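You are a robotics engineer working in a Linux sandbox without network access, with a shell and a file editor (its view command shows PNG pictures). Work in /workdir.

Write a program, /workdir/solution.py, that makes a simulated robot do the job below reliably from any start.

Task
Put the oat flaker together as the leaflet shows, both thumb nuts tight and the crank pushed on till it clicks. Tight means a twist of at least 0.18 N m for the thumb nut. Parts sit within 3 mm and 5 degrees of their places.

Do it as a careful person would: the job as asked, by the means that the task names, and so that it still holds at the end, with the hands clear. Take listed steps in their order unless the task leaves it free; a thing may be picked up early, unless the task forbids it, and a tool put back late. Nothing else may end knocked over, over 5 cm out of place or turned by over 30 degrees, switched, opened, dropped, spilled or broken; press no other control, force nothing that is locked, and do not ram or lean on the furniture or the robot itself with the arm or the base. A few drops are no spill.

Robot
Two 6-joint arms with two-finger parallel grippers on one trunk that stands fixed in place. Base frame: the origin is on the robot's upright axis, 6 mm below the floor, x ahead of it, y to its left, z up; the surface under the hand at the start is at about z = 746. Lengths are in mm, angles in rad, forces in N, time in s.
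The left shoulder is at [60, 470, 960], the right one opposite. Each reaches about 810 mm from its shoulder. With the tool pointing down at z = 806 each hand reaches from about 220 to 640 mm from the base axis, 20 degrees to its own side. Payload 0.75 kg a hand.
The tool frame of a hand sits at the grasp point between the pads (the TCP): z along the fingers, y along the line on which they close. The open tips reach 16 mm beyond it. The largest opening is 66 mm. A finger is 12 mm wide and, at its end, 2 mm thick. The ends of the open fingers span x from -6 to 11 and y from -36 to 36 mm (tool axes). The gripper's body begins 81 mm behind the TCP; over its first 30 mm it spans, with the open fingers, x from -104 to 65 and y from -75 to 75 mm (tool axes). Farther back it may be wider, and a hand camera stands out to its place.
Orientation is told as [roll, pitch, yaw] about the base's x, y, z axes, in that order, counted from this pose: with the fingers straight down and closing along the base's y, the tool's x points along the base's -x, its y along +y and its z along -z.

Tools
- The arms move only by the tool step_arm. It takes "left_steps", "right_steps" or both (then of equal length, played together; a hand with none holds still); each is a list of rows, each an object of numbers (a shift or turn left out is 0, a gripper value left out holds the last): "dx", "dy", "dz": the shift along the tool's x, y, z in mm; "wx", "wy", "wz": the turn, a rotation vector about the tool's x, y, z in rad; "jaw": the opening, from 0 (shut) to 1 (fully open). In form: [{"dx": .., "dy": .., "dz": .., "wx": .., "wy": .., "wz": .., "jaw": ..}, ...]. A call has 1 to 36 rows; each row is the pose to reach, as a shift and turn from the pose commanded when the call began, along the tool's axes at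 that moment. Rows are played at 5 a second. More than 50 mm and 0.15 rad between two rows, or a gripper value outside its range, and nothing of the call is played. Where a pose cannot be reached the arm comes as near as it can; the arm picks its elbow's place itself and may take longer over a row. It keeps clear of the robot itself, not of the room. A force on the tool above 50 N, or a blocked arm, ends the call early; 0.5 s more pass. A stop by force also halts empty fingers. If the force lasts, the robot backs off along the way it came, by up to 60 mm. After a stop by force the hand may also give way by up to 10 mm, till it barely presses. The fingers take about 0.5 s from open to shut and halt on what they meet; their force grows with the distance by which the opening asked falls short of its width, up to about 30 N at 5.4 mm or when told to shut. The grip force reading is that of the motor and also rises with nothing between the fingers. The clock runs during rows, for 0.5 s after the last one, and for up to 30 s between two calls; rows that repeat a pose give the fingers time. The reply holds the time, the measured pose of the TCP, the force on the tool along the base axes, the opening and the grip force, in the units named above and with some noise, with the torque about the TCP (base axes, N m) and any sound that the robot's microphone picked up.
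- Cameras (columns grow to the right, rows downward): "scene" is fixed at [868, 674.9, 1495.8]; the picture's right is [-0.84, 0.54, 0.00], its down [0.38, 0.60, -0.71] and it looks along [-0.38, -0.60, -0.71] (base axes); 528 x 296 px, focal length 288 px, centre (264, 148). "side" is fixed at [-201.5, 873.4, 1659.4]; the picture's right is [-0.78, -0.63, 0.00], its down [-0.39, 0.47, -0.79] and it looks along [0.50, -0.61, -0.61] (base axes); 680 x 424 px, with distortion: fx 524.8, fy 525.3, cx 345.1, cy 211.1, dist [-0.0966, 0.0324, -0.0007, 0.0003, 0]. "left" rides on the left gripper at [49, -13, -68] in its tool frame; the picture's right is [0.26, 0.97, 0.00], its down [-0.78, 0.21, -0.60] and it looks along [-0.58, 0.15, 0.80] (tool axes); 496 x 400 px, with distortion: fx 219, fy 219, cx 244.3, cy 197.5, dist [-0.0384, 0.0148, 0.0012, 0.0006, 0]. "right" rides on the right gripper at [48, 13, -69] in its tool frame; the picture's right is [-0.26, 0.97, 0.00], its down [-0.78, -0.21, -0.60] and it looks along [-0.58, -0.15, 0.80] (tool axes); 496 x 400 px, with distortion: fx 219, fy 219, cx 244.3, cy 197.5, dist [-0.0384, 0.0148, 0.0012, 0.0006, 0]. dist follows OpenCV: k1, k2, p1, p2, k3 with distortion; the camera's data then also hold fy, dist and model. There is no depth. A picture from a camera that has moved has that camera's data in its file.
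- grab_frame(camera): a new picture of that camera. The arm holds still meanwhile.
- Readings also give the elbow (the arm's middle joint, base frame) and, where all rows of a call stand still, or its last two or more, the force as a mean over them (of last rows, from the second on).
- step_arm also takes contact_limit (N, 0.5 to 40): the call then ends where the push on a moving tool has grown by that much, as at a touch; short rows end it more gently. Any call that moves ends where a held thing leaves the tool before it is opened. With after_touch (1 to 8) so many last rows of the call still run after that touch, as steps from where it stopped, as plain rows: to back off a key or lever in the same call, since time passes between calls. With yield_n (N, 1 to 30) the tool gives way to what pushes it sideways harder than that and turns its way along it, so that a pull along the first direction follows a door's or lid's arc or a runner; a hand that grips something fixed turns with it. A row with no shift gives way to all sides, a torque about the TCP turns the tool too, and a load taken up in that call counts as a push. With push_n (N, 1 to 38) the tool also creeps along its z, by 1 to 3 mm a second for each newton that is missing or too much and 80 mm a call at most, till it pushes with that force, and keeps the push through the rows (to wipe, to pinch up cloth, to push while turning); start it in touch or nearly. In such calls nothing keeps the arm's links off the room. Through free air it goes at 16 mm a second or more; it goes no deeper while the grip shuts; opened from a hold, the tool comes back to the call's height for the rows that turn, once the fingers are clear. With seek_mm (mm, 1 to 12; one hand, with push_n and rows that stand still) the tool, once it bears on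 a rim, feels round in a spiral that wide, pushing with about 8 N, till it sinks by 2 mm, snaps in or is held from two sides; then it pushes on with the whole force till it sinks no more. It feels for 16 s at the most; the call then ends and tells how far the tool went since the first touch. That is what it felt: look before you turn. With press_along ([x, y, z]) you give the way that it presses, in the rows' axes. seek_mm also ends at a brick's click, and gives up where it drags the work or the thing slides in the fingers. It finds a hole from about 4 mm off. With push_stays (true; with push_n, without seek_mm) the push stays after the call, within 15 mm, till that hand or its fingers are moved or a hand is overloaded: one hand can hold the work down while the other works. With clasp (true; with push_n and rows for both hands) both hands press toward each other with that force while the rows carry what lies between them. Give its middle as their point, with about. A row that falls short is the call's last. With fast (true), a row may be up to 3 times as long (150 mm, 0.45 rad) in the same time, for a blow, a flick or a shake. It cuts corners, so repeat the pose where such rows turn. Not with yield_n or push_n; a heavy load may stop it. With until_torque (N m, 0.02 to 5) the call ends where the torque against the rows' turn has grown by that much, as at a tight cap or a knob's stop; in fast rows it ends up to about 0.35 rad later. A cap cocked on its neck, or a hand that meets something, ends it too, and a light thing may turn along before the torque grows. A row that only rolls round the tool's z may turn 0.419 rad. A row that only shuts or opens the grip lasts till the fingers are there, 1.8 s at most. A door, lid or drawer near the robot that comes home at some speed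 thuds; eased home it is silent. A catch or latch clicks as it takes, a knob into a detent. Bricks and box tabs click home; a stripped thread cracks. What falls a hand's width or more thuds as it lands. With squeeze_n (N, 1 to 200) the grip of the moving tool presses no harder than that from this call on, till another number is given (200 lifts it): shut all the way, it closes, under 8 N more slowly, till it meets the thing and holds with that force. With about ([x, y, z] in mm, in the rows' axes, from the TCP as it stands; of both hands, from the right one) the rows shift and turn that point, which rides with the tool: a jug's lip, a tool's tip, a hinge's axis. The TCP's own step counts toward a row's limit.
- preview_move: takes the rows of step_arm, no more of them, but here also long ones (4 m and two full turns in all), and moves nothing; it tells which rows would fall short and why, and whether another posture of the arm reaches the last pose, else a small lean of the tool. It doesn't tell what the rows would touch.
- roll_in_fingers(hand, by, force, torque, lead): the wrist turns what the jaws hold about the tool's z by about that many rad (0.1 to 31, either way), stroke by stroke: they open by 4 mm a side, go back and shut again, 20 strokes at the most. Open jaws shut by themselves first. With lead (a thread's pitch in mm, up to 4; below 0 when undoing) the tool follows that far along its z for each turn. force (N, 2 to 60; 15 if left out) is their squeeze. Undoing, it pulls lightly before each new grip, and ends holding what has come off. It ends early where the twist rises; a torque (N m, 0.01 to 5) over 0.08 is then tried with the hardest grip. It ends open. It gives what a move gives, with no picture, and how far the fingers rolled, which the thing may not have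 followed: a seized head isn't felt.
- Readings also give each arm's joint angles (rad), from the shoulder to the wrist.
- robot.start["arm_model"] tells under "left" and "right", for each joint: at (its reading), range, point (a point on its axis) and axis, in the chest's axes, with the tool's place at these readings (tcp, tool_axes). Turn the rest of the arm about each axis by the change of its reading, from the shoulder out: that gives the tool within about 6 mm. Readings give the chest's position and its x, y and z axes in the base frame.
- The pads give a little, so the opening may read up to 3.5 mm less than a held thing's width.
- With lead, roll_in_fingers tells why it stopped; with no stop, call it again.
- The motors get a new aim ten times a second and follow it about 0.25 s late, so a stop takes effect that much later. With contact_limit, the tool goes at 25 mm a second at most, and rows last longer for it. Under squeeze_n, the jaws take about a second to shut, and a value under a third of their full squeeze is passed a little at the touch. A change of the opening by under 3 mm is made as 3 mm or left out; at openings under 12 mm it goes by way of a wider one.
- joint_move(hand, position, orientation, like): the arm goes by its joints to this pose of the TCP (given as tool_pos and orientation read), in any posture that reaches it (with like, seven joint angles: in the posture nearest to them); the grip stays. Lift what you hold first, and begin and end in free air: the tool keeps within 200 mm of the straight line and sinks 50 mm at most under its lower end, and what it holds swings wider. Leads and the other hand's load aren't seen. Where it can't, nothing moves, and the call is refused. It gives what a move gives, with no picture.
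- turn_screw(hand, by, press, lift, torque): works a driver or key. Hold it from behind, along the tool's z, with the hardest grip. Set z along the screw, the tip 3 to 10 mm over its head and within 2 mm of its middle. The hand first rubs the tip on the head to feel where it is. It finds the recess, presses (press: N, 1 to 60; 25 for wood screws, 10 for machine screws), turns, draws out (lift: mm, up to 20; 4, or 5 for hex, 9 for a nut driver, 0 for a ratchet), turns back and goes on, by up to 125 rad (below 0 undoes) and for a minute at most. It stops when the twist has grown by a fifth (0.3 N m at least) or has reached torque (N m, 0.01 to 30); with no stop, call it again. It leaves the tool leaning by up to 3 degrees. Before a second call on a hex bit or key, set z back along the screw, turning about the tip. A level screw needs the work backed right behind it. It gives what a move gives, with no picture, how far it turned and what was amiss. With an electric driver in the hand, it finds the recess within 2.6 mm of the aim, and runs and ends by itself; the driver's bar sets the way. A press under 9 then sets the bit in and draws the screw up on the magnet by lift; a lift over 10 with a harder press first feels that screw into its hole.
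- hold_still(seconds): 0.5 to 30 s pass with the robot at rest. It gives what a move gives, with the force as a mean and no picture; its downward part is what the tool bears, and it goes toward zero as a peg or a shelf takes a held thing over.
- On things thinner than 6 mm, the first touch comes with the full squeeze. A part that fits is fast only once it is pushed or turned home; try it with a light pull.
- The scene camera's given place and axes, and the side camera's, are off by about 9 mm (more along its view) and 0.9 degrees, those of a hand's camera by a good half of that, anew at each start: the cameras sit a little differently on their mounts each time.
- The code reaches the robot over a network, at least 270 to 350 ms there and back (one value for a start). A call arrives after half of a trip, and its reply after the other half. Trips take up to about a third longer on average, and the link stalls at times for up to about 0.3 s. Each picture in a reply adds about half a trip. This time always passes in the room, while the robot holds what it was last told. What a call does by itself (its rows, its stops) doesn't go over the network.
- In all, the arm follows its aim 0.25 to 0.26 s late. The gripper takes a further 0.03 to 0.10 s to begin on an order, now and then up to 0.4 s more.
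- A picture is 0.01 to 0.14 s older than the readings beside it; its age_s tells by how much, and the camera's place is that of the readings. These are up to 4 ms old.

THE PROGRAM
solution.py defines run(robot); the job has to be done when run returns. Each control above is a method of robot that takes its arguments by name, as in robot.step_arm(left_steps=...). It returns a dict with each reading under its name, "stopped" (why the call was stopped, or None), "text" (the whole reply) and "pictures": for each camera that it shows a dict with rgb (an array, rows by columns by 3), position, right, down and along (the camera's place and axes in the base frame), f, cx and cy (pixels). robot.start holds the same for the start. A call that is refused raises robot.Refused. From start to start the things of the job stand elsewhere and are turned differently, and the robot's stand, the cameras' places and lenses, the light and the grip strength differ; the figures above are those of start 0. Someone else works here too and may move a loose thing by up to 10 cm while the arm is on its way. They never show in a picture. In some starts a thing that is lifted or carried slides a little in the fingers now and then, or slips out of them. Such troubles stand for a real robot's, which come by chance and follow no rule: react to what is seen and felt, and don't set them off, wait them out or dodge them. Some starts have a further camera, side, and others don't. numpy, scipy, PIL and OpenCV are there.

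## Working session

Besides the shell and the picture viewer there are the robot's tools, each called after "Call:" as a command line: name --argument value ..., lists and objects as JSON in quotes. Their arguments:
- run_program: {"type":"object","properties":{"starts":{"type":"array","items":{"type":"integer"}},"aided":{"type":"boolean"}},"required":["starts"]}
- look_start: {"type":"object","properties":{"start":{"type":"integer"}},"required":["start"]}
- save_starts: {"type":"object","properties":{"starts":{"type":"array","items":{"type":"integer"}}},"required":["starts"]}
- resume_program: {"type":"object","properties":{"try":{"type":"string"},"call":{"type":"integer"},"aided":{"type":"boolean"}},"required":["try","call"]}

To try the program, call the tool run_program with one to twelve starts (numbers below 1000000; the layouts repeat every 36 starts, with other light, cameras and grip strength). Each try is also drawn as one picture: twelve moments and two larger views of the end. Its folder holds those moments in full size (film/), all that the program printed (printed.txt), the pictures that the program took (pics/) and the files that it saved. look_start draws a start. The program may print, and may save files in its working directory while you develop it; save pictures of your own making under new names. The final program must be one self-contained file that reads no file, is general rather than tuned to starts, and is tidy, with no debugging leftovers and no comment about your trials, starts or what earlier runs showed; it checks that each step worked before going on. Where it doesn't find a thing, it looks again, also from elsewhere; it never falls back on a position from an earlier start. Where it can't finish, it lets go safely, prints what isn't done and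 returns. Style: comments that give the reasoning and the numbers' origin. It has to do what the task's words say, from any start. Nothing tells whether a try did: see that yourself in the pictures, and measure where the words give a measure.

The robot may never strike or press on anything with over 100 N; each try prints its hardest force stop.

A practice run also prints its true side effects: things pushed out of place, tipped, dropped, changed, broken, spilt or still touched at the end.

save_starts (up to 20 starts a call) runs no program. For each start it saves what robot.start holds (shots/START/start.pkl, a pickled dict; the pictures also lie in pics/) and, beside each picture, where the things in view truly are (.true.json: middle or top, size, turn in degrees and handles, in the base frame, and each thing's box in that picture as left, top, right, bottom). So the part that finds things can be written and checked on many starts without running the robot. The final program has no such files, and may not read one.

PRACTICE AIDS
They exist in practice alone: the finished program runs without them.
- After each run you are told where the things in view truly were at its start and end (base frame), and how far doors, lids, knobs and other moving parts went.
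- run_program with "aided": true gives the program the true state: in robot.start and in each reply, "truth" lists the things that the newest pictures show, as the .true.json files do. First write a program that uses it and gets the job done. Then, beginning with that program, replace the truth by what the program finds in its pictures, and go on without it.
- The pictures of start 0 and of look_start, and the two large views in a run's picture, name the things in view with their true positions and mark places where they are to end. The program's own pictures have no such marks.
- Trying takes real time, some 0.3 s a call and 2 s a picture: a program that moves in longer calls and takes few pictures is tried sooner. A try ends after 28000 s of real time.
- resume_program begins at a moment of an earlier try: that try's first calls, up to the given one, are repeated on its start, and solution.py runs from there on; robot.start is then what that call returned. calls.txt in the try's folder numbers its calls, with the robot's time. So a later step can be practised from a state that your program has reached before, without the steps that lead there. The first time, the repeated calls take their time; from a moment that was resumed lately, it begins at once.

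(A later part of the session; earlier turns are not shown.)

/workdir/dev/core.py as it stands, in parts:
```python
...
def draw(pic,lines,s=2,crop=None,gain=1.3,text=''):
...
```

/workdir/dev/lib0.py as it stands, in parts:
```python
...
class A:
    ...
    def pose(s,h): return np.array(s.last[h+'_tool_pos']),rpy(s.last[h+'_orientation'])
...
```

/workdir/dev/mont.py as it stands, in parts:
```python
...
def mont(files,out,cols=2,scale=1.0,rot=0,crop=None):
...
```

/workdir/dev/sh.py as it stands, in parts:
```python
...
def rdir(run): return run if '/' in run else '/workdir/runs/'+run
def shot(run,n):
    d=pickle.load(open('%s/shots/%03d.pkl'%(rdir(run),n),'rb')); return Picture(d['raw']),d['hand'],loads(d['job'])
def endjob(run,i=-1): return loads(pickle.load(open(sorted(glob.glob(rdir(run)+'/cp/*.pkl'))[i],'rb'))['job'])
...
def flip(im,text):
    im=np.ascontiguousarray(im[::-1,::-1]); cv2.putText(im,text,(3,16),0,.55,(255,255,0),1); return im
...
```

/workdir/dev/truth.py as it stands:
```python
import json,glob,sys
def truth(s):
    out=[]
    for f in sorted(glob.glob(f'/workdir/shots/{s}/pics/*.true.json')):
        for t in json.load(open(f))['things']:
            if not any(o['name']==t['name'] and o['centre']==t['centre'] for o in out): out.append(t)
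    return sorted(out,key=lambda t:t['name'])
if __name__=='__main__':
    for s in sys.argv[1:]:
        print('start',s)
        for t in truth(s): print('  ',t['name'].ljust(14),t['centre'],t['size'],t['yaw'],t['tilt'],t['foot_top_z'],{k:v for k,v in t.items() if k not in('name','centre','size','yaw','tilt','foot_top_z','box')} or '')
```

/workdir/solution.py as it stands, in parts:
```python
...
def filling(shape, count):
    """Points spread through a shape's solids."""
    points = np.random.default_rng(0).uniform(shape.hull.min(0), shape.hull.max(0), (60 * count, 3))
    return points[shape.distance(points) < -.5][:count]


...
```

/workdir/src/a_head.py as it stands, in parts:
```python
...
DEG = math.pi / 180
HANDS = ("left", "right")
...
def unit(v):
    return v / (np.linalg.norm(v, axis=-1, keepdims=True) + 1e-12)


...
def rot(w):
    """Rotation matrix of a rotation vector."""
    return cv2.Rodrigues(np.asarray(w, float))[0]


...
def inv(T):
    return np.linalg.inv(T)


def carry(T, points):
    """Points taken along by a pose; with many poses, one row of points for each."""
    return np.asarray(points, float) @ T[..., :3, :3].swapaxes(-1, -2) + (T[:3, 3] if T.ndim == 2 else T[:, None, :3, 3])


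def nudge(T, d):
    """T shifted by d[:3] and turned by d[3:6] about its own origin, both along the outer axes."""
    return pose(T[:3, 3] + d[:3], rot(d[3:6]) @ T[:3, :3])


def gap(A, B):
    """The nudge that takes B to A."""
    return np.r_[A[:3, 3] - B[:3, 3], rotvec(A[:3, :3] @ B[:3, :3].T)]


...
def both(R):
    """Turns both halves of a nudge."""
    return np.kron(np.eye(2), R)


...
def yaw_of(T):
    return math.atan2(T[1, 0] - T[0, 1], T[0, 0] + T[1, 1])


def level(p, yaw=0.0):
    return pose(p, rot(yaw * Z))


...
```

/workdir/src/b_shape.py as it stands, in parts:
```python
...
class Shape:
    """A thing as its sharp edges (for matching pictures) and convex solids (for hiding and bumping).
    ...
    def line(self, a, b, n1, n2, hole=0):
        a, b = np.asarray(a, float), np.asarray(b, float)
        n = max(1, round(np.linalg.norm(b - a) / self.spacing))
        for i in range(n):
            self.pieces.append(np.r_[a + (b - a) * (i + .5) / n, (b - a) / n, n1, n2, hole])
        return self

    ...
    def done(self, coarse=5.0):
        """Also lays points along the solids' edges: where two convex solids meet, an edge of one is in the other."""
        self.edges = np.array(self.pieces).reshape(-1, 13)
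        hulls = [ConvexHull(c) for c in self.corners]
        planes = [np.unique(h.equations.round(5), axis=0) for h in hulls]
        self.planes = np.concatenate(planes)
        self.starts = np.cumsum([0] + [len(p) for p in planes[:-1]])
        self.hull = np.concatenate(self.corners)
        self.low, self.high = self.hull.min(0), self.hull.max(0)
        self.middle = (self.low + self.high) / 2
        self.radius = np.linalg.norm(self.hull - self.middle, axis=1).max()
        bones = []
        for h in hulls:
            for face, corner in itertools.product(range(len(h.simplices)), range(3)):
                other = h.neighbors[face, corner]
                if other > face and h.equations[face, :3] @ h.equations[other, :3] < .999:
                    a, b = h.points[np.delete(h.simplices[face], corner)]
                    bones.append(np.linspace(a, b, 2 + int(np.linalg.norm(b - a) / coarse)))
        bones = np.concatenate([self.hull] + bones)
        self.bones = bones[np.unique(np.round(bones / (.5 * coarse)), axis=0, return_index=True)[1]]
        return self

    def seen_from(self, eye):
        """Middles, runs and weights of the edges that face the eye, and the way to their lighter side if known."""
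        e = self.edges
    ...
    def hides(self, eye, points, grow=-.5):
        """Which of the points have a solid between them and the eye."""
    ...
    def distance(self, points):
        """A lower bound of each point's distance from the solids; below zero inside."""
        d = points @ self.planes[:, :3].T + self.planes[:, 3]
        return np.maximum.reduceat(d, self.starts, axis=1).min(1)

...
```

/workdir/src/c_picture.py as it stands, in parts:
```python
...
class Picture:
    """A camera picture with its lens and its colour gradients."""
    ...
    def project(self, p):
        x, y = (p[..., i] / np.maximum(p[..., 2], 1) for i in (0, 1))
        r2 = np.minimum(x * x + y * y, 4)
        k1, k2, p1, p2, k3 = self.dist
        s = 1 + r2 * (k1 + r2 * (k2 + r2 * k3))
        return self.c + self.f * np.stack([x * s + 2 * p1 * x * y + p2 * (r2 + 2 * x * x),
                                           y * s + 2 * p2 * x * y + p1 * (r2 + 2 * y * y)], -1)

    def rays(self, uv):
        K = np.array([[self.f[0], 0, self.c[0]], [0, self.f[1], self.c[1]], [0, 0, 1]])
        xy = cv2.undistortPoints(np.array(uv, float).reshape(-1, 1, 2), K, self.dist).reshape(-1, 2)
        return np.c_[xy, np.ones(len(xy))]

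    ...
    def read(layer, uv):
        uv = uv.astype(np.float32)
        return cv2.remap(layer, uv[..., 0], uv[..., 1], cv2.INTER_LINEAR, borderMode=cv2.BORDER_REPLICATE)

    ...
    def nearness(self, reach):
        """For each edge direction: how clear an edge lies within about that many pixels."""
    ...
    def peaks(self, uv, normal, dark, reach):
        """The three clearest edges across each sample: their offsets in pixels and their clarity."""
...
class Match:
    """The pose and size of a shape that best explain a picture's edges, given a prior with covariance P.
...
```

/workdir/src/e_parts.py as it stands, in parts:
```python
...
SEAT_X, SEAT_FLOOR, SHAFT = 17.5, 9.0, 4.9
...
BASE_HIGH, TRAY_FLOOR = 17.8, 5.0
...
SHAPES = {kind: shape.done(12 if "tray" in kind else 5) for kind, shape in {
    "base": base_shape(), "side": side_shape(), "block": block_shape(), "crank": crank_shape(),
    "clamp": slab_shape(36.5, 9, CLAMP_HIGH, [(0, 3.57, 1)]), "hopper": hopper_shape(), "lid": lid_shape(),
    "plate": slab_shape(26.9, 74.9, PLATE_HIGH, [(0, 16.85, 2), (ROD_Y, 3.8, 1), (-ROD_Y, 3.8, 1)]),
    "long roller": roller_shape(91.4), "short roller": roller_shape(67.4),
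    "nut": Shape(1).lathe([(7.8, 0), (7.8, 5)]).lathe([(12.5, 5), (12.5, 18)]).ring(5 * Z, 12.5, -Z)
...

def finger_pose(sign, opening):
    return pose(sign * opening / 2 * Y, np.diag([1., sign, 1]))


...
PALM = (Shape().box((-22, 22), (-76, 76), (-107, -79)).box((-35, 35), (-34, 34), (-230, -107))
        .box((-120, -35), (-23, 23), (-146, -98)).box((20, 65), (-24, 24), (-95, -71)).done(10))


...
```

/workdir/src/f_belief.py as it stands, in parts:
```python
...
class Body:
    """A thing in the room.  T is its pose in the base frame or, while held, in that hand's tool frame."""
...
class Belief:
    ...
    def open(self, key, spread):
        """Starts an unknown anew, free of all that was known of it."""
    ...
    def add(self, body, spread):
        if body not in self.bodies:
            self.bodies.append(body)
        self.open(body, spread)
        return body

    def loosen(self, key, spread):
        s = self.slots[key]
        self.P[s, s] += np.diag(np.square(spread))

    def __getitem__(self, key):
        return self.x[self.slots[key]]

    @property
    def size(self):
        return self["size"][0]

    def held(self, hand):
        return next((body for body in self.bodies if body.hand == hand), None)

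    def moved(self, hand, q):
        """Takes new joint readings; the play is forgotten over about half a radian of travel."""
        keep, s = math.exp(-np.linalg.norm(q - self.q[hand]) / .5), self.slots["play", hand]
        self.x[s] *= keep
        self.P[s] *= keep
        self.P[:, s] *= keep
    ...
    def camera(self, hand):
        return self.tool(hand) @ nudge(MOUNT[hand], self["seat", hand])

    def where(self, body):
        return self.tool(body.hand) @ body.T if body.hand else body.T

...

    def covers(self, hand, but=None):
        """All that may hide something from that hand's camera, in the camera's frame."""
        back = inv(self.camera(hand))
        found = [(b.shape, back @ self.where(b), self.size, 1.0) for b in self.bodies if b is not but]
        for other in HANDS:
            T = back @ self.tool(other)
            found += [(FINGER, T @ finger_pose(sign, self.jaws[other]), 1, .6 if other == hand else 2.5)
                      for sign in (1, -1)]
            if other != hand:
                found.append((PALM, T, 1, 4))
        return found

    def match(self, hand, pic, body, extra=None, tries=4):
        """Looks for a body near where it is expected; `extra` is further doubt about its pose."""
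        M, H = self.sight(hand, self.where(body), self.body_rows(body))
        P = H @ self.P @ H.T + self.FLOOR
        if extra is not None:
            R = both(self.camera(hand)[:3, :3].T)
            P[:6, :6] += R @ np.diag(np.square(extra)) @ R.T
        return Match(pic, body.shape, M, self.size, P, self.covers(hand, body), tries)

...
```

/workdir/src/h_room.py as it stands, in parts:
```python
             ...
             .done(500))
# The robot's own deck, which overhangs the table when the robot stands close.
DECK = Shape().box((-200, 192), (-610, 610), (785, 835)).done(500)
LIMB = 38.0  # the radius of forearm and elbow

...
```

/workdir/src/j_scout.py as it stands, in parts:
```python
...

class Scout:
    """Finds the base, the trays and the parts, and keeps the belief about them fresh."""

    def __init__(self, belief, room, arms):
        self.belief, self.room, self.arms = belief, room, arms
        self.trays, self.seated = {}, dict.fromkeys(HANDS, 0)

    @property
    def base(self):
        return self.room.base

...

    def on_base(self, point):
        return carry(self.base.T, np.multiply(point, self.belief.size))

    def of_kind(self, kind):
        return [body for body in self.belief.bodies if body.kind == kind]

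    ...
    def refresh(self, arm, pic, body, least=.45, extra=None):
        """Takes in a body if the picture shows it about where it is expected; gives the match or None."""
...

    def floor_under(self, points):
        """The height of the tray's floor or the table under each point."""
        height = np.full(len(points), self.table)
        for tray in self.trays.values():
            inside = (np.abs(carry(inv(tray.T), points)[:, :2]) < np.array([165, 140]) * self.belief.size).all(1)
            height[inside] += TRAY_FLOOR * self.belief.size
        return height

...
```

```bash
cd /workdir && cp src/g_search.py dev/old_g_search.py && cp src/j_scout.py dev/old_j_scout.py && cat > src/g_search.py <<'EOF'
# ---------------------------------------------------------------- finding things anywhere

# A part's colour, and the least share of its outline's inside that shows it.
LOOKS = {"base": ("warm", .6), "side": ("warm", .6), "plate": ("warm", .6), "block": ("pale", .5),
         "clamp": ("dark", .4), "nut": ("warm", .5), "cup": ("blue", .06), "brush": ("warm", .2), "lid": ("warm", .6),
         "hopper": ("grey", .3), "long roller": ("grey", .5), "short roller": ("grey", .5), "crank": ("warm", .25),
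         "left tray": ("green", .3), "right tray": ("green", .3)}


def colours(pic):
    """How well each pixel fits each colour, from 0 to 1; the table's grey sets the white balance."""
    logs = np.log(cv2.GaussianBlur(pic.rgb, (0, 0), 1) + 8)
    red, blue, light = logs[..., 0] - logs[..., 1], logs[..., 2] - logs[..., 1], logs.mean(2)
    table = (np.abs(red) < .15) & (np.abs(blue) < .25) & (light > np.percentile(light, 55))
    if table.sum() > 500:
        red, blue = red - np.median(red[table]), blue - np.median(blue[table])
        light = light - np.median(light[table])

    def over(value, limit, width=.1):
        return np.clip((value - limit) / width + .5, 0, 1).astype(np.float32)

    found = {"warm": over(red - blue, .36, .15) * over(red, .0), "blue": over(blue - red, .3, .15) * over(blue, .05),
             "green": over(-red - blue, .2, .1) * over(-red, .09) * over(-blue, .0)}
    grey = np.clip(1 - sum(found.values()), 0, 1)
    return dict(found, grey=grey, pale=grey * over(light, -.8, .4), dark=grey * over(-light, .6, .4))


class View:
    """A picture with the place of its camera, in which things can be sought later."""

    def __init__(self, belief, hand, pic):
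        self.belief, self.pic, self.colour = belief, pic, colours(pic)
        self.camera = belief.camera(hand)
        self.back = inv(self.camera)
        self.robot = belief.covers(hand, [body for body in belief.bodies if not body.hand])

    def covers(self, but=()):
        return self.robot + [(b.shape, self.back @ b.T, self.belief.size, 1.0) for b in self.belief.bodies
                             if not b.hand and b not in but and "tray" not in b.kind]

    def shows(self, points, covers):
        """Which of these points, in the camera's frame, are in the picture with nothing in front."""
        free = self.pic.inside(self.pic.project(points)) & (points[:, 2] > 20)
        for shape, T, size, margin in covers:
            back = inv(T)
            free[free] = ~shape.hides(back[:3, 3] / size, carry(back, points[free]) / size, margin - 1)
        return free

    def lookup(self, layer, points, *first):
        uv = np.rint(self.pic.project(points)).astype(int)
        inside = self.pic.inside(uv, 1) & (points[..., 2] > 20)
        return layer[(*first, uv[..., 1] * inside, uv[..., 0] * inside)] * inside

    def unexplained(self):
        """1 where neither the robot nor a known thing is in the picture."""
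        grid = np.mgrid[4:self.pic.h - 4:4, 4:self.pic.w - 4:4]
        free = self.shows(self.pic.rays(np.c_[grid[1].ravel(), grid[0].ravel()]) * 900, self.covers())
        return cv2.resize(free.reshape(grid[0].shape).astype(np.float32), (self.pic.w, self.pic.h))

    def guesses(self, kind, rest, spots, yaws, free):
        """Rough poses with their scores: `rest` turned by one of the yaws and set on one of the spots."""
        shape, size, (colour, least) = SHAPES[kind], self.belief.size, LOOKS[kind]
        paint, found = self.colour[colour] * free, []
        # a first sieve: some of the colour has to show about the spot
        middles = carry(self.back, spots + carry(rest, shape.middle * size))
        width = int(np.clip(shape.radius * self.pic.f[0] / np.median(np.linalg.norm(middles, axis=1)), 5, 99))
        spots = spots[self.lookup(cv2.blur(paint, (2 * width, 2 * width)), middles) > least / 10]
        # which edges show changes little within a tile
        tiles = np.unique(spots[:, :2] // max(100, shape.radius), axis=0, return_inverse=True)[1].ravel()
        for tile, yaw in itertools.product(np.unique(tiles), yaws):
            here = spots[tiles == tile]
            T = self.back @ level(here.mean(0), yaw) @ rest
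            shifts = ((here - here.mean(0)) @ self.back[:3, :3].T)[:, None].astype(np.float32)
            inside = self.lookup(paint, shifts + carry(T, shape.filling[:24] * size).astype(np.float32)).mean(1)
            here, shifts, inside = (a[inside > .6 * least] for a in (here, shifts, inside))
            if len(here):
                eye = inv(T)[:3, 3] / size
                p, run, weight, _ = shape.seen_from(eye)
                total = np.cumsum(weight * np.linalg.norm(np.cross(run, unit(p - eye)), axis=1))
                pick = np.searchsorted(total, (np.arange(48) + .5) / 48 * total[-1])
                pick = pick[~shape.hides(eye, p[pick])]
                q = carry(T, p[pick] * size)
                tangent = self.pic.project(q + run[pick] @ T[:3, :3].T) - self.pic.project(q)
                bins = np.round(np.arctan2(tangent[:, 0], -tangent[:, 1]) / math.pi * Picture.BINS).astype(int)
                edges = self.lookup(self.pic.nearness(6 if shape.radius > 100 else 4), shifts + q.astype(np.float32),
                                    bins % Picture.BINS).mean(1)
                score = edges + .4 * np.minimum(inside / min(1, 1.7 * least), 1)
                found += [(score[i], level(here[i], yaw) @ rest) for i in np.argsort(-score)[:4] if score[i] > .4]
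        return found

    def match(self, shape, T, P, but=(), tries=2):
        """Matches a shape that is near T, P being the covariance of that pose."""
        R, prior = both(self.back[:3, :3]), np.eye(7) * self.belief.doubt("size")[0] ** 2
        prior[:6, :6] = R @ P @ R.T
        return Match(self.pic, shape, self.back @ T, self.belief.size, prior, self.covers(but), tries)

    def paint(self, kind, match, but=()):
        """The share of a match's inside that has the part's colour, of what nothing hides."""
        points = carry(match.T, SHAPES[kind].filling * match.size)
        points = points[self.shows(points, self.covers(but))]
        return self.lookup(self.colour[LOOKS[kind][0]], points).mean() if len(points) else 0.0


def distinct(shape, scored, most):
    """The best poses that differ in more than a symmetry of the shape."""
    kept, clouds = [], []
    for _, T in sorted(scored, key=lambda s: -s[0]):
        cloud = carry(T, shape.filling)
        if all(np.linalg.norm(cloud[:30, None] - other, axis=2).min(1).mean() > 2.5 + shape.radius / 12
               for other in clouds):
            kept.append(T)
            clouds.append(cloud)
            if len(kept) == most:
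                break
    return kept


class Sighting:
    """A thing's pose as several views have it together, and how well they bear it out.

    A look-alike in one picture, such as a nut for the brush seen from above, fails in the others.
    """

    CAMERA = np.diag(np.array([1.2, 1.2, 1.2, .004, .004, .004]) ** 2)  # what the arm's play leaves open

    def __init__(self, kind, T, spread, views, but=()):
        self.kind, shape, P, tally = kind, SHAPES[kind], np.diag(np.square(spread)), [np.zeros(3)]
        for view in views:
            match = view.match(shape, T, P + self.CAMERA, but)
            if match.seen > .2:
                # a view counts by how much of the thing it shows
                tally.append(min(match.seen, 1) ** 2 * np.array([1, match.share, view.paint(kind, match, but)]))
                if match.share > .4:
                    R = both(view.camera[:3, :3])
                    info = R @ match.info[:6, :6] @ R.T
                    info = np.linalg.solve(np.eye(6) + info @ self.CAMERA, info)
                    P = np.linalg.solve(np.eye(6) + P @ info, P)
                    T = nudge(T, P @ info @ gap(view.camera @ match.T, T))
        self.T, self.weight = T, np.sum(tally, 0)[0]
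        self.share, self.paint = np.sum(tally, 0)[1:] / max(self.weight, 1e-6)
        # little seen is little proof
        self.merit = (self.share - .12 / max(self.weight, .1)) * (self.paint > LOOKS[kind][1])


def spots_about(centre, half, step):
    grid = np.mgrid[-half[0]:half[0] + 1:step, -half[1]:half[1] + 1:step].reshape(2, -1).T
    return carry(centre, np.c_[grid, np.zeros(len(grid))])


EOF
python - <<'EOF'
import re
p='/workdir/src/b_shape.py'; s=open(p).read()
s=s.replace("""        self.bones = bones[np.unique(np.round(bones / (.5 * coarse)), axis=0, return_index=True)[1]]
        return self
""","""        self.bones = bones[np.unique(np.round(bones / (.5 * coarse)), axis=0, return_index=True)[1]]
        points = np.random.default_rng(0).uniform(self.low, self.high, (2000, 3))
        self.filling = points[self.distance(points) < -.5][:100]
        return self
""")
open(p,'w').write(s)
p='/workdir/src/f_belief.py'; s=open(p).read()
s=s.replace('''    def covers(self, hand, but=None):
        """All that may hide something from that hand's camera, in the camera's frame."""
        back = inv(self.camera(hand))
        found = [(b.shape, back @ self.where(b), self.size, 1.0) for b in self.bodies if b is not but]
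''','''    def covers(self, hand, but=()):
        """All that may hide something from that hand's camera, in the camera's frame."""
        back = inv(self.camera(hand))
        found = [(b.shape, back @ self.where(b), self.size, 1.0) for b in self.bodies if b not in but]
        found.append((DECK, back, 1, 4))
''').replace("self.covers(hand, body), tries","self.covers(hand, [body]), tries")
s=s.replace('''    @property
    def size(self):''','''    def doubt(self, key):
        return np.sqrt(np.diag(self.P)[self.slots[key]])

    @property
    def size(self):''')
open(p,'w').write(s)
p='/workdir/src/h_room.py'; s=open(p).read()
deck='''# The robot's own deck, which overhangs the table when the robot stands close.
DECK = Shape().box((-200, 192), (-610, 610), (785, 835)).done(500)
'''
s=s.replace(deck,''); open(p,'w').write(s)
p='/workdir/src/e_parts.py'; s=open(p).read()
s=s.replace('''.done(10))
''','''.done(10))
'''+deck); 
s=s.replace('''def finger_pose(''','''# The turns after which a part is as before: an axis, and into how many equal steps (0: any turn).
SYMMETRY = {"side": (Z, 2), "block": (Z, 2), "clamp": (Z, 2), "plate": (Z, 2), "nut": (Z, 0), "cup": (Z, 0),
            "brush": (Z, 0), "hopper": (Z, 0), "lid": (Z, 0), "long roller": (Y, 0), "short roller": (Y, 0),
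            "crank": (Z, 1)}


def rests(kind, size):
    """The ways in which a part can lie, the usual one first: its pose over a spot, and the yaws that differ."""
    turns = {"crank": [-90 * Y]}.get(kind, [0 * X])
    shape, (axis, steps), found = SHAPES[kind], SYMMETRY[kind], []
    for turn in turns:
        R = rot(turn * DEG)
        foot = np.r_[(R @ shape.middle)[:2], (shape.hull @ R[2]).min()]
        upright = abs(R[2] @ axis) > .99
        step = min(15 * DEG, 8 / shape.radius)
        period = 2 * math.pi if not upright else 2 * math.pi / steps if steps else step
        # the cradles hold the rollers 4 mm above the floor
        found.append((pose((3 * ("roller" in kind) * Z - foot) * size, R), np.arange(0, period, step)))
    return found


def finger_pose(''',1)
open(p,'w').write(s)
EOF
cat > /tmp/scout_new.py <<'EOF'
    def floor_under(self, points):
        """The height of the tray's floor or the table under each point."""
        height = np.full(len(points), self.table)
        for tray in self.trays:
            inside = (np.abs(carry(inv(tray.T), points)[:, :2]) < np.array([165, 140]) * self.belief.size).all(1)
            height[inside] += TRAY_FLOOR * self.belief.size
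        return height

    def green_oblong(self, views, side):
        """The tray's pose on that side of the base that covers most green and least bare table, and how much."""
        step, count = 5, 181
        centre = level(self.on_base((60, side * 400, -BASE_HIGH)), yaw_of(self.base.T))
        spots = spots_about(centre, (450, 450), step) + TRAY_FLOOR * Z
        votes, voters = np.zeros(len(spots)), np.full(len(spots), 1e-3)
        for view in views:
            points = carry(view.back, spots)
            shown = view.shows(points, view.robot)
            votes += shown * view.lookup(view.colour["green"] - .7 * view.colour["pale"], points)
            voters += shown
        plan, best = (votes / voters).reshape(count, count).astype(np.float32), (-np.inf, None)
        box = tuple(round(length * self.belief.size / step) for length in (280, 330))
        for degrees in range(-88, 90, 2):
            turn = cv2.getRotationMatrix2D((count // 2, count // 2), -degrees, 1)
            _, most, _, (v, u) = cv2.minMaxLoc(cv2.blur(cv2.warpAffine(plan, turn, plan.shape), box,
                                                        borderType=cv2.BORDER_CONSTANT))
            if most > best[0]:
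                best = most, centre @ level(0 * Z, degrees * DEG) @ pose(step * ((u - count // 2) * X + (v - count // 2) * Y))
        return best

    def place_tray(self, hand, views):
        cover, T = self.green_oblong(views, 1 if hand == "left" else -1)
        sighting = Sighting(hand + " tray", T, (6, 6, 1.5, .004, .004, .03), views)
        if cover > .3 and sighting.share > .4:
            self.belief.add(Body(hand + " tray", sighting.T), (2, 2, 1, .003, .003, .008))

    def seek(self, views, kinds):
        """Finds as many parts of these kinds as are missing, the clearest first, on the table and the trays."""
        belief, found = self.belief, []
        for view in views:
            free = view.unexplained()
            spots = spots_about(level(view.camera[:3, 3] + 100 * view.camera[:3, 2]), (340, 340), 4)
            spots[:, 2] = self.floor_under(spots)
            local = carry(inv(self.base.T), spots) * [1, 1, 0]
            spots = spots[(local[:, 0] > -240) & (self.base.shape.distance(local - 5 * Z) > 0)]
            others = [other for other in views if other is not view]
            for kind in kinds:
                rough = [guess for rest, yaws in rests(kind, belief.size)
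                         for guess in view.guesses(kind, rest, spots, yaws, free)]
                # nuts and the cup may stand aslant on a tray's rim
                lean = .15 if kind in ("nut", "cup") else .05
                for T in distinct(SHAPES[kind], rough, 4):
                    spread = (4, 4, 3, lean, lean, .12)
                    first = Sighting(kind, T, spread, [view])
                    if first.merit > .25 and not any(
                            s.kind == kind and np.linalg.norm(gap(s.T, first.T)[:2]) < 2.5 and s.merit > .55 for s in found):
                        found.append(Sighting(kind, T, spread, [view] + others))
        while found:
            best = max(found, key=lambda s: s.merit)
            found.remove(best)
            if best.merit > .3 and self.lacks(best.kind) and self.room.free(SHAPES[best.kind], best.T, self.trays) > -4:
                # judged again, as what was found meanwhile may hide some of it or own its edges
                best = Sighting(best.kind, best.T, (1.5, 1.5, 1.5, .03, .03, .03), views)
                if best.merit > .42:
                    belief.add(Body(best.kind, best.T), (3, 3, 2, .04, .04, .04))

    def lacks(self, kind):
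        return len(self.of_kind(kind)) < KIT[kind][1]

EOF
python - <<'EOF'
p='/workdir/src/j_scout.py'; s=open(p).read()
a=s.index('    def floor_under'); s=s[:a]+open('/tmp/scout_new.py').read()+'\n'
a=s.index('KIT = {'); b=s.index('class Scout')
s=s[:a]+'''# On which side of the base each kind of part is laid out, and how many there are.
KIT = {"side": ("left", 2), "plate": ("left", 1), "cup": ("left", 1), "brush": ("left", 1), "clamp": ("left", 2),
       "block": ("left", 2), "nut": ("left", 2), "lid": ("right", 1), "hopper": ("right", 1),
       "long roller": ("right", 1), "short roller": ("right", 1), "crank": ("right", 1)}


'''+s[b:]
s=s.replace("self.trays, self.seated = {}, dict.fromkeys(HANDS, 0)","self.seated = dict.fromkeys(HANDS, 0)")
s=s.replace('''    def on_base(''','''    @property
    def trays(self):
        return self.of_kind("left tray") + self.of_kind("right tray")

    def on_base(''')
open(p,'w').write(s)
EOF
cat > dev/t11.py <<'EOF'
from sh import *
import re
from truth import truth
NAME={'flaker side':'side','bearing block':'block','bearing clamp':'clamp','flake cup':'cup','top plate':'plate','flaker brush':'brush','hopper lid':'lid','thumb nut':'nut'}
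def survey_shots(run):
    L=open(rdir(run)+'/log.txt').read().split('\n'); return [int(L[i+1].split()[3]) for i,l in enumerate(L) if 'SURVEY' in l]
def load_views(run):
    end=endjob(run); end.scout.__dict__.pop('trays',None); V={'left':[],'right':[]}
    for n in survey_shots(run):
        pic,hand,job=shot(run,n); job.scout.refresh(job.arms[hand],pic,job.scout.base)
        v=View(job.belief,hand,pic); D=end.scout.base.T@inv(job.scout.base.T); v.camera=D@v.camera; v.back=inv(v.camera); v.belief=end.belief; v.n=n; V[hand].append(v)
    return end,V
if __name__=='__main__':
  NV=int(os.environ.get('NV',4))
  for run in sys.argv[1:]:
    job,V=load_views(run); sc=job.scout; B=job.belief; TR=truth(int(run.split('start')[1])); log=[]
    init=Sighting.__init__
    def spy(s,kind,T,spread,views,but=()):
        init(s,kind,T,spread,views,but)
        if len(views)>1: log.append((s,spread[0]<2))
    Sighting.__init__=spy
    t=time.time()
    for h in HANDS:
        sc.place_tray(h,V[h][:NV]); sc.seek(V[h][:NV],[k for k in KIT if KIT[k][0]==h])
    Sighting.__init__=init
    def ok(kind,T):
        c=carry(T,SHAPES[kind].middle*B.size); return any(NAME.get(x['name'],x['name'])==kind and np.linalg.norm(c[:2]-x['centre'][:2])<10 for x in TR)
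    print(run,'t %.0f'%(time.time()-t),'trays',['%.2f'%s.share for s,_ in log if 'tray' in s.kind],'MISSING',[k for k in KIT if sc.lacks(k)],'WRONG',[(b.kind,b.T[:3,3].round()) for b in B.bodies if b.kind in KIT and not ok(b.kind,b.T)])
    print('   true',' '.join('%s %.2f/%.1f/%.2f'%(s.kind[:5],s.share,s.weight,s.paint) for s,f in log if f and ok(s.kind,s.T)))
    print('   false',' '.join('%s%s %.2f/%.1f/%.2f'%('*'*f,s.kind[:5],s.share,s.weight,s.paint) for s,f in sorted(log,key=lambda x:-x[0].merit) if s.kind in KIT and not ok(s.kind,s.T) and s.merit>.4))
EOF
cd dev; (python t11.py 011_start1 011_start2 011_start3 > /tmp/a.txt 2>&1 &  python t11.py 011_start4 011_start5 011_start7 > /tmp/b.txt 2>&1; wait); cat /tmp/a.txt /tmp/b.txt
```

```text
011_start1 t 57 trays ['0.74', '0.78'] MISSING ['brush', 'block', 'nut', 'long roller', 'short roller'] WRONG [('nut', array([505., 282., 739.])), ('side', array([539., 378., 735.])), ('side', array([529., 436., 734.])), ('block', array([584., 317., 738.])), ('cup', array([422., 428., 738.])), ('hopper', array([ 611., -245.,  741.])), ('lid', array([ 652., -382.,  735.])), ('crank', array([ 426., -401.,  748.]))]
   true plate 0.85/1.3/0.91 clamp 0.79/2.0/0.99 clamp 0.59/1.5/0.97
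   false nut 0.79/2.0/0.97 *hoppe 0.67/2.3/0.77 hoppe 0.66/2.3/0.76 hoppe 0.66/2.3/0.77 *nut 0.67/1.9/0.98 nut 0.66/1.9/0.99 hoppe 0.65/2.3/0.76 *side 0.63/2.5/0.99 side 0.63/2.5/0.99 *side 0.62/2.9/0.99 side 0.60/3.0/0.99 side 0.61/2.5/0.99 *lid 0.58/3.0/1.00 *crank 0.60/2.0/0.62 lid 0.58/3.0/1.00 lid 0.58/3.0/1.00 crank 0.59/2.0/0.62 lid 0.57/3.0/1.00 lid 0.56/3.0/1.00 lid 0.55/3.0/1.00 side 0.56/2.4/0.98 clamp 0.59/1.5/0.96 clamp 0.58/1.5/0.98 lid 0.54/3.0/1.00 *block 0.53/3.0/0.94 block 0.53/3.0/0.94 block 0.52/3.0/0.94 block 0.52/3.0/0.94 block 0.52/3.0/0.94 *cup 0.54/2.1/0.10 cup 0.53/2.1/0.10 crank 0.53/2.0/0.60 cup 0.49/2.1/0.12 *short 0.47/2.0/0.98 short 0.47/2.0/0.99 *short 0.47/2.0/0.99 short 0.47/2.0/0.99 plate 0.53/0.9/0.95 *block 0.47/1.8/0.95 *short 0.46/2.0/0.99
011_start2 t 59 trays ['0.79', '0.79'] MISSING ['brush', 'long roller'] WRONG []
   true plate 0.89/1.5/0.87 nut 0.78/2.9/1.00 clamp 0.73/2.2/1.00 clamp 0.77/1.8/0.98 side 0.67/3.0/1.00 block 0.57/2.8/0.99 block 0.72/0.1/1.00 block 0.57/3.0/0.96 side 0.61/2.3/0.89 cup 0.55/2.4/0.09 nut 0.72/2.1/0.99 hoppe 0.67/2.4/0.85 lid 0.61/3.0/0.99 crank 0.62/2.0/0.61 short 0.51/2.0/0.99 long  0.41/2.0/0.99 long  0.41/2.0/0.99
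   false 
011_start3 t 57 trays ['0.81', '0.75'] MISSING ['long roller', 'short roller'] WRONG []
   true plate 0.95/1.7/0.88 clamp 0.82/3.0/0.91 nut 0.83/2.9/1.00 clamp 0.77/2.5/0.96 nut 0.72/1.8/1.00 brush 0.71/2.2/0.40 side 0.71/3.0/1.00 side 0.70/2.3/1.00 block 0.65/3.0/0.98 cup 0.65/2.8/0.17 block 0.60/2.0/0.92 hoppe 0.65/2.4/0.79 crank 0.66/2.0/0.62 lid 0.54/3.0/1.00 long  0.44/2.0/0.95
   false 
011_start4 t 58 trays ['0.83', '0.78'] MISSING ['brush', 'nut', 'long roller', 'short roller'] WRONG []
   true plate 0.92/1.4/0.90 clamp 0.78/2.2/0.92 clamp 0.76/2.5/0.90 nut 0.70/1.1/1.00 side 0.74/2.0/0.97 block 0.67/2.8/0.96 block 0.00/0.0/0.00 side 0.68/2.9/0.99 block 0.64/2.0/0.99 cup 0.62/2.1/0.14 nut 0.47/2.0/0.90 nut 0.48/2.0/0.91 lid 0.60/2.9/1.00 hoppe 0.61/2.0/0.86 crank 0.59/2.0/0.63 long  0.42/2.0/0.98
   false 
011_start5 t 57 trays ['0.77', '0.79'] MISSING ['long roller'] WRONG [('short roller', array([ 393., -275.,  777.]))]
   true plate 0.89/1.7/0.91 nut 0.80/1.6/1.00 clamp 0.80/2.5/0.96 clamp 0.00/0.0/0.00 clamp 0.75/0.4/0.98 nut 0.75/3.0/0.99 clamp 0.80/1.0/0.70 side 0.70/1.9/1.00 side 0.69/2.9/1.00 block 0.62/2.4/0.99 cup 0.63/2.1/0.15 block 0.55/3.0/0.99 brush 0.60/0.9/0.51 hoppe 0.74/1.7/0.82 lid 0.70/2.3/1.00 crank 0.64/2.0/0.63 long  0.44/0.1/0.00
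   false short 0.51/2.0/0.91 short 0.51/2.0/0.92 *short 0.50/2.0/0.91
011_start7 t 59 trays ['0.87', '0.75'] MISSING ['long roller', 'short roller'] WRONG []
   true plate 0.92/1.1/0.89 clamp 0.74/2.1/0.95 nut 0.73/1.9/0.99 nut 0.73/3.0/1.00 clamp 0.47/0.1/0.91 side 0.71/2.9/0.99 clamp 0.73/1.9/0.91 block 0.70/2.1/0.99 side 0.69/2.4/1.00 cup 0.67/1.3/0.13 block 0.59/2.2/0.99 brush 0.58/1.8/0.47 lid 0.66/2.5/1.00 hoppe 0.65/1.9/0.82 crank 0.62/2.0/0.61 long  0.42/2.0/0.95 short 0.42/1.4/0.98 long  0.43/2.0/0.93
   false 
```

```bash
cd /workdir/dev && sed -i 's/x\[.centre.\]\[:2\])<10/x["centre"][:2])<17/' t11.py && cat > t12.py <<'EOF'
from t11 import *
run=sys.argv[1]; job,V=load_views(run); sc=job.scout; B=job.belief; TR=truth(int(run.split('start')[1])); ims=[]
for kind in sys.argv[2].split(','):
    x=[x for x in TR if NAME.get(x['name'],x['name'])==kind][0]; h=KIT[kind][0]
    T=level(np.array(x['centre'])+[0,0,6],(x['yaw']+180)*DEG); T=T@pose(-SHAPES[kind].middle*B.size)
    s=Sighting(kind,T,(5,5,3,.03,.03,.05),V[h]); print(kind,s.share,s.weight,s.paint,gap(s.T,T))
    k=0
    for v in V[h]:
        m=v.match(SHAPES[kind],s.T,Sighting.CAMERA)
        if m.seen>.6 and k<3:
            k+=1; c=m.line.uv.mean(0); ims.append(flip(draw(v.pic,[m.line],3,(c[0]-70,c[1]-55,140,110),1.4),'%d %.2f'%(v.n,m.share)))
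mont(ims,'m.png',3)
EOF
python t12.py 011_start4 "long roller,short roller,brush"
```

```text
long roller 0.41258888588352055 2.986851494205294 0.9812832980019025 [-1.17 -0.38 -7.14 -0.   -0.   -0.01]
short roller 0.4673667240763939 2.045918611621561 0.9860420288451104 [ 0.76  0.15 -7.17  0.01 -0.    0.01]
brush 0.6500977527755554 2.118012572878072 0.45528124938723474 [-2.01  1.61 -5.65 -0.01 -0.    0.  ]
```

View /workdir/dev/m.png

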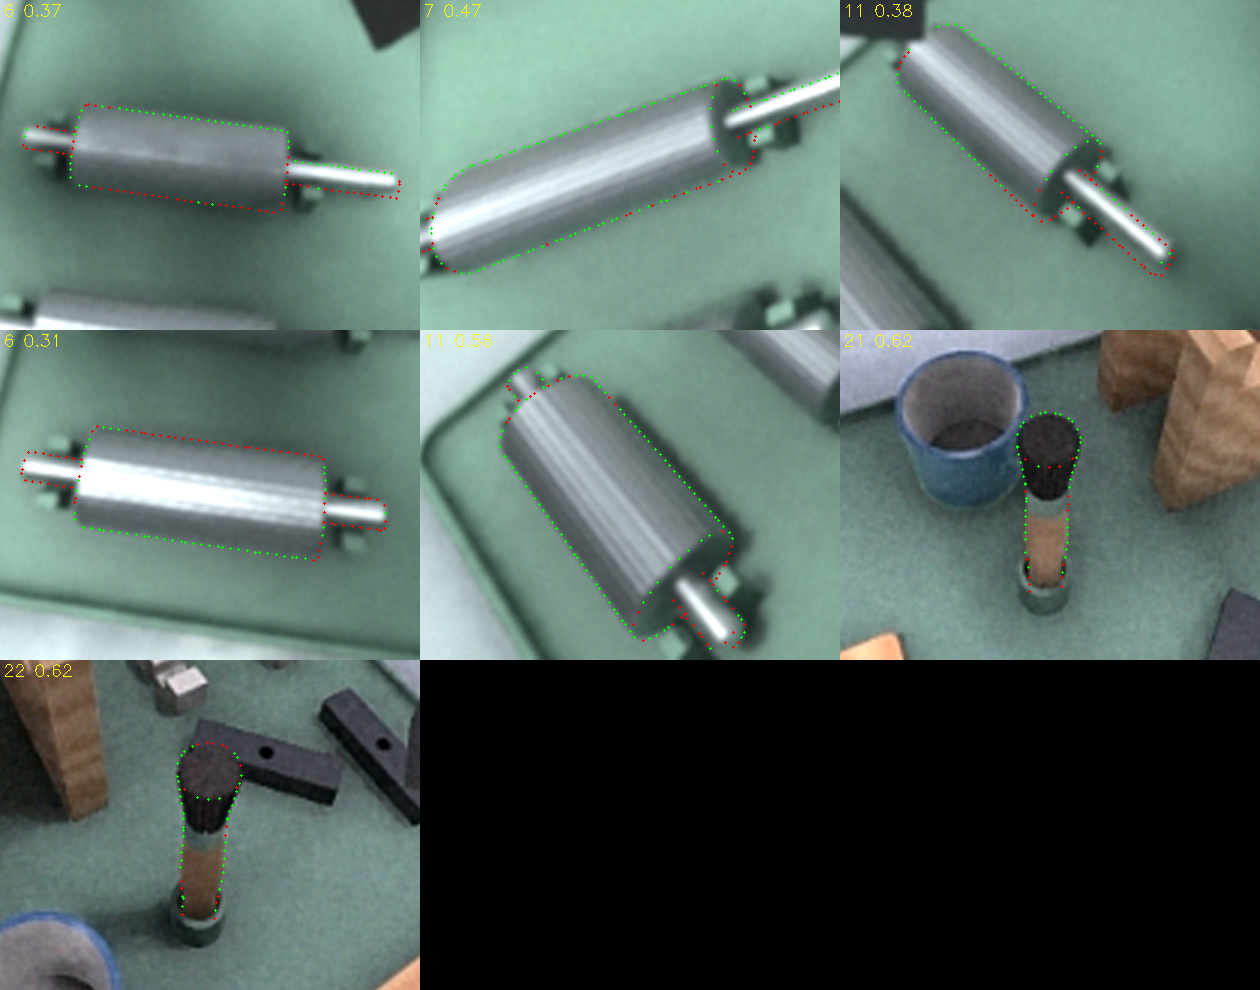

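```bash
cd /workdir && python - <<'EOF'
p='/workdir/src/g_search.py'; s=open(p).read()
s=s.replace('''        self.merit = (self.share - .12 / max(self.weight, .1)) * (self.paint > LOOKS[kind][1])
''','''        self.merit = (self.share / FAINT.get(kind, 1) - .12 / max(self.weight, .1)) * (self.paint > LOOKS[kind][1])
        if "roller" in kind:
            ends = [np.mean([b for view in views for b in view.streaks(T, y)] or [np.nan]) for y in (-81, 81)]
            if ends[1] > .5 or (ends[0] < .5 if kind == "long roller" else ends[0] > .5):
                self.merit = 0
''')
s=s.replace('''def distinct(''','''    def streaks(self, T, y):
        """How clearly something runs along a roller's axis at y: only the long shaft reaches beyond 70 mm."""
        middle = carry(self.back @ T, np.array([[0, y - 4, 0], [0, y, 0], [0, y + 4, 0]]) * self.belief.size)
        if not self.shows(middle, self.covers()).all():
            return []
        uv = self.pic.project(middle)
        normal = np.tile(unit(uv[2] - uv[0])[::-1] * [1, -1], (3, 1))
        return self.pic.peaks(uv, normal, np.zeros(3), SHAFT * self.pic.f[0] / middle[1, 2])[1][:, :2].mean(1)


def distinct(''').replace('''else 0.0


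    def streaks''','''else 0.0

    def streaks''')
s=s.replace('''

def colours(''','''# Polished rollers mirror what they lie on, so less of their outline shows than of other parts.
FAINT = {"long roller": .7, "short roller": .7}


def colours(''',1).replace('.3)}# Pol','.3)}\n# Pol')
open(p,'w').write(s)
p='/workdir/src/j_scout.py'; s=open(p).read()
a=s.index('    def seek('); b=s.index('    def lacks')
s=s[:a]+'''    def seek(self, views, kind, least=.44):
        """Finds as many parts of a kind as are missing, on the table and the trays."""
        # nuts and the cup may stand aslant on a tray's rim
        shape, lean = SHAPES[kind], .2 if kind in ("nut", "cup") else .05
        spread = (4, 4, 3, lean, lean, .12)
        for view in views[::-1]:
            if not self.lacks(kind):
                return
            if kind not in view.leads:
                spots = spots_about(level(view.camera[:3, 3] + 100 * view.camera[:3, 2]), (340, 340), 4)
                spots[:, 2] = self.floor_under(spots)
                local = carry(inv(self.base.T), spots) * [1, 1, 0]
                spots = spots[(local[:, 0] > -240) & (np.abs(local[:, :2]) > [70, 95]).any(1)]
                free = view.unexplained()
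                rough = [guess for rest, yaws in rests(kind, self.belief.size)
                         for guess in view.guesses(kind, rest, spots, yaws, free)]
                view.leads[kind] = [T for T in distinct(shape, rough, 5) if Sighting(kind, T, spread, [view]).merit > .25]
            order = sorted(views, key=lambda other: other is not view)
            for best in sorted((Sighting(kind, T, spread, order) for T in view.leads[kind]), key=lambda s: -s.merit):
                if best.merit > least and self.lacks(kind) and self.room.free(shape, best.T, self.trays) > -3:
                    self.belief.add(Body(kind, best.T), (3, 3, 2, .04, .04, .04))

'''+s[b:]
s=s.replace('''KIT = {"side": ("left", 2), "plate": ("left", 1), "cup": ("left", 1), "brush": ("left", 1), "clamp": ("left", 2),
       "block": ("left", 2), "nut": ("left", 2), "lid"''','''KIT = {"side": ("left", 2), "plate": ("left", 1), "cup": ("left", 1), "clamp": ("left", 2), "block": ("left", 2),
       "nut": ("left", 2), "brush": ("left", 1), "lid"''')
open(p,'w').write(s)
p='/workdir/dev/t11.py'; s=open(p).read()
s=s.replace("sc.seek(V[h][:NV],[k for k in KIT if KIT[k][0]==h])","[sc.seek(V[h][:NV],k) for k in KIT if KIT[k][0]==h]").replace("for s,f in log if f and ok(s.kind,s.T)","for s,f in log if any(b.T is s.T or np.allclose(b.T,s.T) for b in B.bodies) and ok(s.kind,s.T)").replace("s.merit>.4))","s.merit>.35))")
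open(p,'w').write(s)
EOF
cd dev; (python t11.py 011_start{1,2,3,8,9} > /tmp/a.txt 2>&1 &  python t11.py 011_start{4,5,7,10,14} > /tmp/b.txt 2>&1; wait); cat /tmp/a.txt /tmp/b.txt
```

```text
Traceback (most recent call last):
  File "/workdir/dev/t11.py", line 24, in <module>
    sc.place_tray(h,V[h][:NV]); [sc.seek(V[h][:NV],k) for k in KIT if KIT[k][0]==h]
                                 ~~~~~~~^^^^^^^^^^^^^
  File "/workdir/src/j_scout.py", line 138, in seek
    if kind not in view.leads:
                   ^^^^^^^^^^
AttributeError: 'View' object has no attribute 'leads'
Traceback (most recent call last):
  File "/workdir/dev/t11.py", line 24, in <module>
    sc.place_tray(h,V[h][:NV]); [sc.seek(V[h][:NV],k) for k in KIT if KIT[k][0]==h]
                                 ~~~~~~~^^^^^^^^^^^^^
  File "/workdir/src/j_scout.py", line 138, in seek
    if kind not in view.leads:
                   ^^^^^^^^^^
AttributeError: 'View' object has no attribute 'leads'
```

```bash
cd /workdir && sed -i 's/        self.back = inv(self.camera)$/        self.back, self.leads = inv(self.camera), {}/' src/g_search.py
cd dev; (python t11.py 011_start{1,2,3,8,9} > /tmp/a.txt 2>&1 &  python t11.py 011_start{4,5,7,10,14} > /tmp/b.txt 2>&1; wait); cat /tmp/a.txt /tmp/b.txt | grep -v "false $"
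```

```text
011_start1 t 44 trays ['0.74', '0.78'] MISSING ['block', 'nut', 'brush', 'short roller'] WRONG []
   true side 0.61/3.0/0.99 side 0.61/2.5/0.99 plate 0.85/1.3/0.91 cup 0.53/2.1/0.10 clamp 0.79/2.0/0.99 clamp 0.59/1.5/0.96 block 0.52/3.0/0.94 nut 0.78/2.0/0.97 lid 0.58/3.0/1.00 hoppe 0.67/2.3/0.77 long  0.44/2.0/0.99 crank 0.59/2.0/0.62
   false plate 0.53/0.9/0.95 short 0.30/2.0/0.59
011_start2 t 36 trays ['0.79', '0.79'] MISSING ['brush'] WRONG []
   true side 0.49/3.0/0.99 side 0.57/2.3/0.95 plate 0.89/1.5/0.87 cup 0.56/2.4/0.09 clamp 0.76/1.8/0.98 clamp 0.75/2.3/0.99 block 0.64/2.7/0.99 block 0.61/3.0/0.96 nut 0.57/2.9/0.92 nut 0.73/1.8/0.99 lid 0.62/3.0/1.00 hoppe 0.67/2.4/0.84 long  0.44/2.0/0.99 short 0.48/2.0/1.00 crank 0.65/2.0/0.62
   false short 0.31/1.9/0.87
011_start3 t 34 trays ['0.81', '0.75'] MISSING [] WRONG [('short roller', array([ 724., -312.,  755.]))]
   true side 0.67/2.6/0.99 side 0.70/3.0/0.98 plate 0.94/1.7/0.88 cup 0.62/3.0/0.19 clamp 0.82/3.0/0.91 clamp 0.82/3.0/0.91 block 0.66/3.0/0.98 block 0.60/2.0/0.92 nut 0.84/2.9/1.00 nut 0.78/1.8/1.00 brush 0.71/2.2/0.41 lid 0.57/3.0/1.00 hoppe 0.64/2.4/0.78 long  0.44/2.0/0.96 crank 0.67/2.0/0.62
   false short 0.36/2.4/0.81 nut 0.47/1.0/0.99
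011_start8 t 41 trays ['0.82', '0.78'] MISSING [] WRONG []
   true side 0.71/2.0/0.96 side 0.69/3.0/0.98 plate 0.92/1.1/0.89 cup 0.57/1.9/0.09 clamp 0.83/2.0/0.90 clamp 0.81/2.5/0.96 block 0.60/2.1/0.99 block 0.53/3.2/0.98 nut 0.84/1.9/0.99 nut 0.76/1.4/0.99 brush 0.67/1.8/0.46 lid 0.62/2.8/1.00 hoppe 0.71/2.1/0.81 long  0.42/2.0/0.97 short 0.41/1.2/0.98 crank 0.63/2.0/0.62
   false short 0.35/2.0/0.95 short 0.31/2.0/1.00 plate 0.43/1.5/0.70 short 0.29/2.0/0.94
011_start9 t 38 trays ['0.59', '0.79'] MISSING ['brush'] WRONG []
   true side 0.58/3.0/0.96 side 0.61/2.0/0.91 plate 0.85/1.5/0.91 cup 0.52/2.4/0.14 clamp 0.76/2.9/0.90 clamp 0.76/3.0/0.91 block 0.55/1.5/0.99 block 0.56/1.6/0.99 nut 0.76/2.9/0.99 nut 0.74/2.1/1.00 lid 0.58/2.7/1.00 hoppe 0.67/2.2/0.88 long  0.43/2.0/0.96 short 0.49/2.0/1.00 crank 0.61/2.1/0.63
   false short 0.34/2.0/0.95 clamp 0.46/1.9/0.77 short 0.30/2.1/1.00 crank 0.41/3.0/0.66 crank 0.40/3.0/0.66 short 0.29/2.0/0.82
011_start4 t 39 trays ['0.83', '0.78'] MISSING ['nut', 'brush', 'short roller'] WRONG []
   true side 0.72/2.0/0.96 side 0.67/3.0/0.99 plate 0.92/1.4/0.90 cup 0.62/2.1/0.14 clamp 0.77/2.2/0.92 clamp 0.78/2.2/0.92 block 0.62/2.0/0.99 block 0.68/2.8/0.96 nut 0.77/1.2/1.00 lid 0.60/2.9/1.00 hoppe 0.61/2.0/0.86 long  0.42/2.0/0.98 crank 0.60/2.0/0.62
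   false plate 0.45/1.7/0.94 plate 0.46/1.3/0.83 short 0.30/2.0/0.56 clamp 0.62/0.5/0.55 plate 0.43/1.7/0.95
011_start5 t 40 trays ['0.77', '0.79'] MISSING [] WRONG []
   true side 0.67/3.0/1.00 side 0.71/1.9/1.00 plate 0.89/1.7/0.91 cup 0.63/2.1/0.15 clamp 0.80/2.5/0.97 clamp 0.81/1.0/0.70 block 0.63/2.4/0.99 block 0.53/3.0/0.98 nut 0.73/2.9/0.99 nut 0.84/1.6/1.00 brush 0.63/0.9/0.51 lid 0.69/2.3/1.00 hoppe 0.74/1.7/0.81 long  0.49/2.0/0.92 short 0.46/1.1/0.99 crank 0.67/2.0/0.63
   false short 0.35/2.6/0.93 short 0.29/1.9/0.86
011_start7 t 38 trays ['0.87', '0.75'] MISSING [] WRONG []
   true side 0.71/2.9/0.99 side 0.71/2.9/0.99 plate 0.92/1.1/0.89 cup 0.65/1.3/0.13 clamp 0.74/2.1/0.95 clamp 0.73/1.9/0.91 block 0.70/2.2/0.99 block 0.59/2.2/0.99 nut 0.83/2.4/1.00 nut 0.77/1.9/0.99 brush 0.60/1.8/0.45 lid 0.66/2.5/1.00 hoppe 0.64/1.9/0.82 long  0.40/2.0/0.93 short 0.44/1.3/0.99 crank 0.64/2.0/0.61
   false plate 0.48/1.2/0.88 plate 0.48/1.2/0.88 plate 0.45/1.6/0.97 plate 0.44/1.6/0.97 plate 0.44/1.5/0.96 plate 0.42/1.8/0.97
011_start10 t 39 trays ['0.75', '0.76'] MISSING [] WRONG []
   true side 0.65/2.8/0.99 side 0.64/2.2/0.99 plate 0.88/1.2/0.90 cup 0.57/2.0/0.11 clamp 0.76/2.8/0.88 clamp 0.77/2.8/0.88 block 0.61/2.2/0.99 block 0.65/2.2/0.99 nut 0.72/2.0/1.00 nut 0.79/0.5/1.00 brush 0.66/2.6/0.33 lid 0.59/2.8/1.00 hoppe 0.70/1.7/0.85 long  0.45/1.9/0.96 short 0.41/1.1/1.00 crank 0.67/2.0/0.64
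   false brush 0.53/1.2/0.99 short 0.37/1.1/0.72 short 0.31/2.4/1.00 short 0.29/2.7/0.89 short 0.34/1.1/0.69
011_start14 t 35 trays ['0.83', '0.77'] MISSING [] WRONG []
   true side 0.70/2.4/0.98 side 0.66/3.1/0.99 plate 0.91/1.2/0.91 cup 0.59/2.1/0.10 clamp 0.81/2.4/0.92 clamp 0.73/2.1/0.94 block 0.65/2.1/0.98 block 0.63/2.3/0.81 nut 0.81/1.3/1.00 nut 0.80/2.9/0.99 brush 0.65/2.0/0.46 lid 0.57/3.0/1.00 hoppe 0.63/2.4/0.76 long  0.43/2.0/0.94 short 0.42/1.9/0.99 crank 0.60/2.0/0.64
   false plate 0.57/0.9/0.63
```

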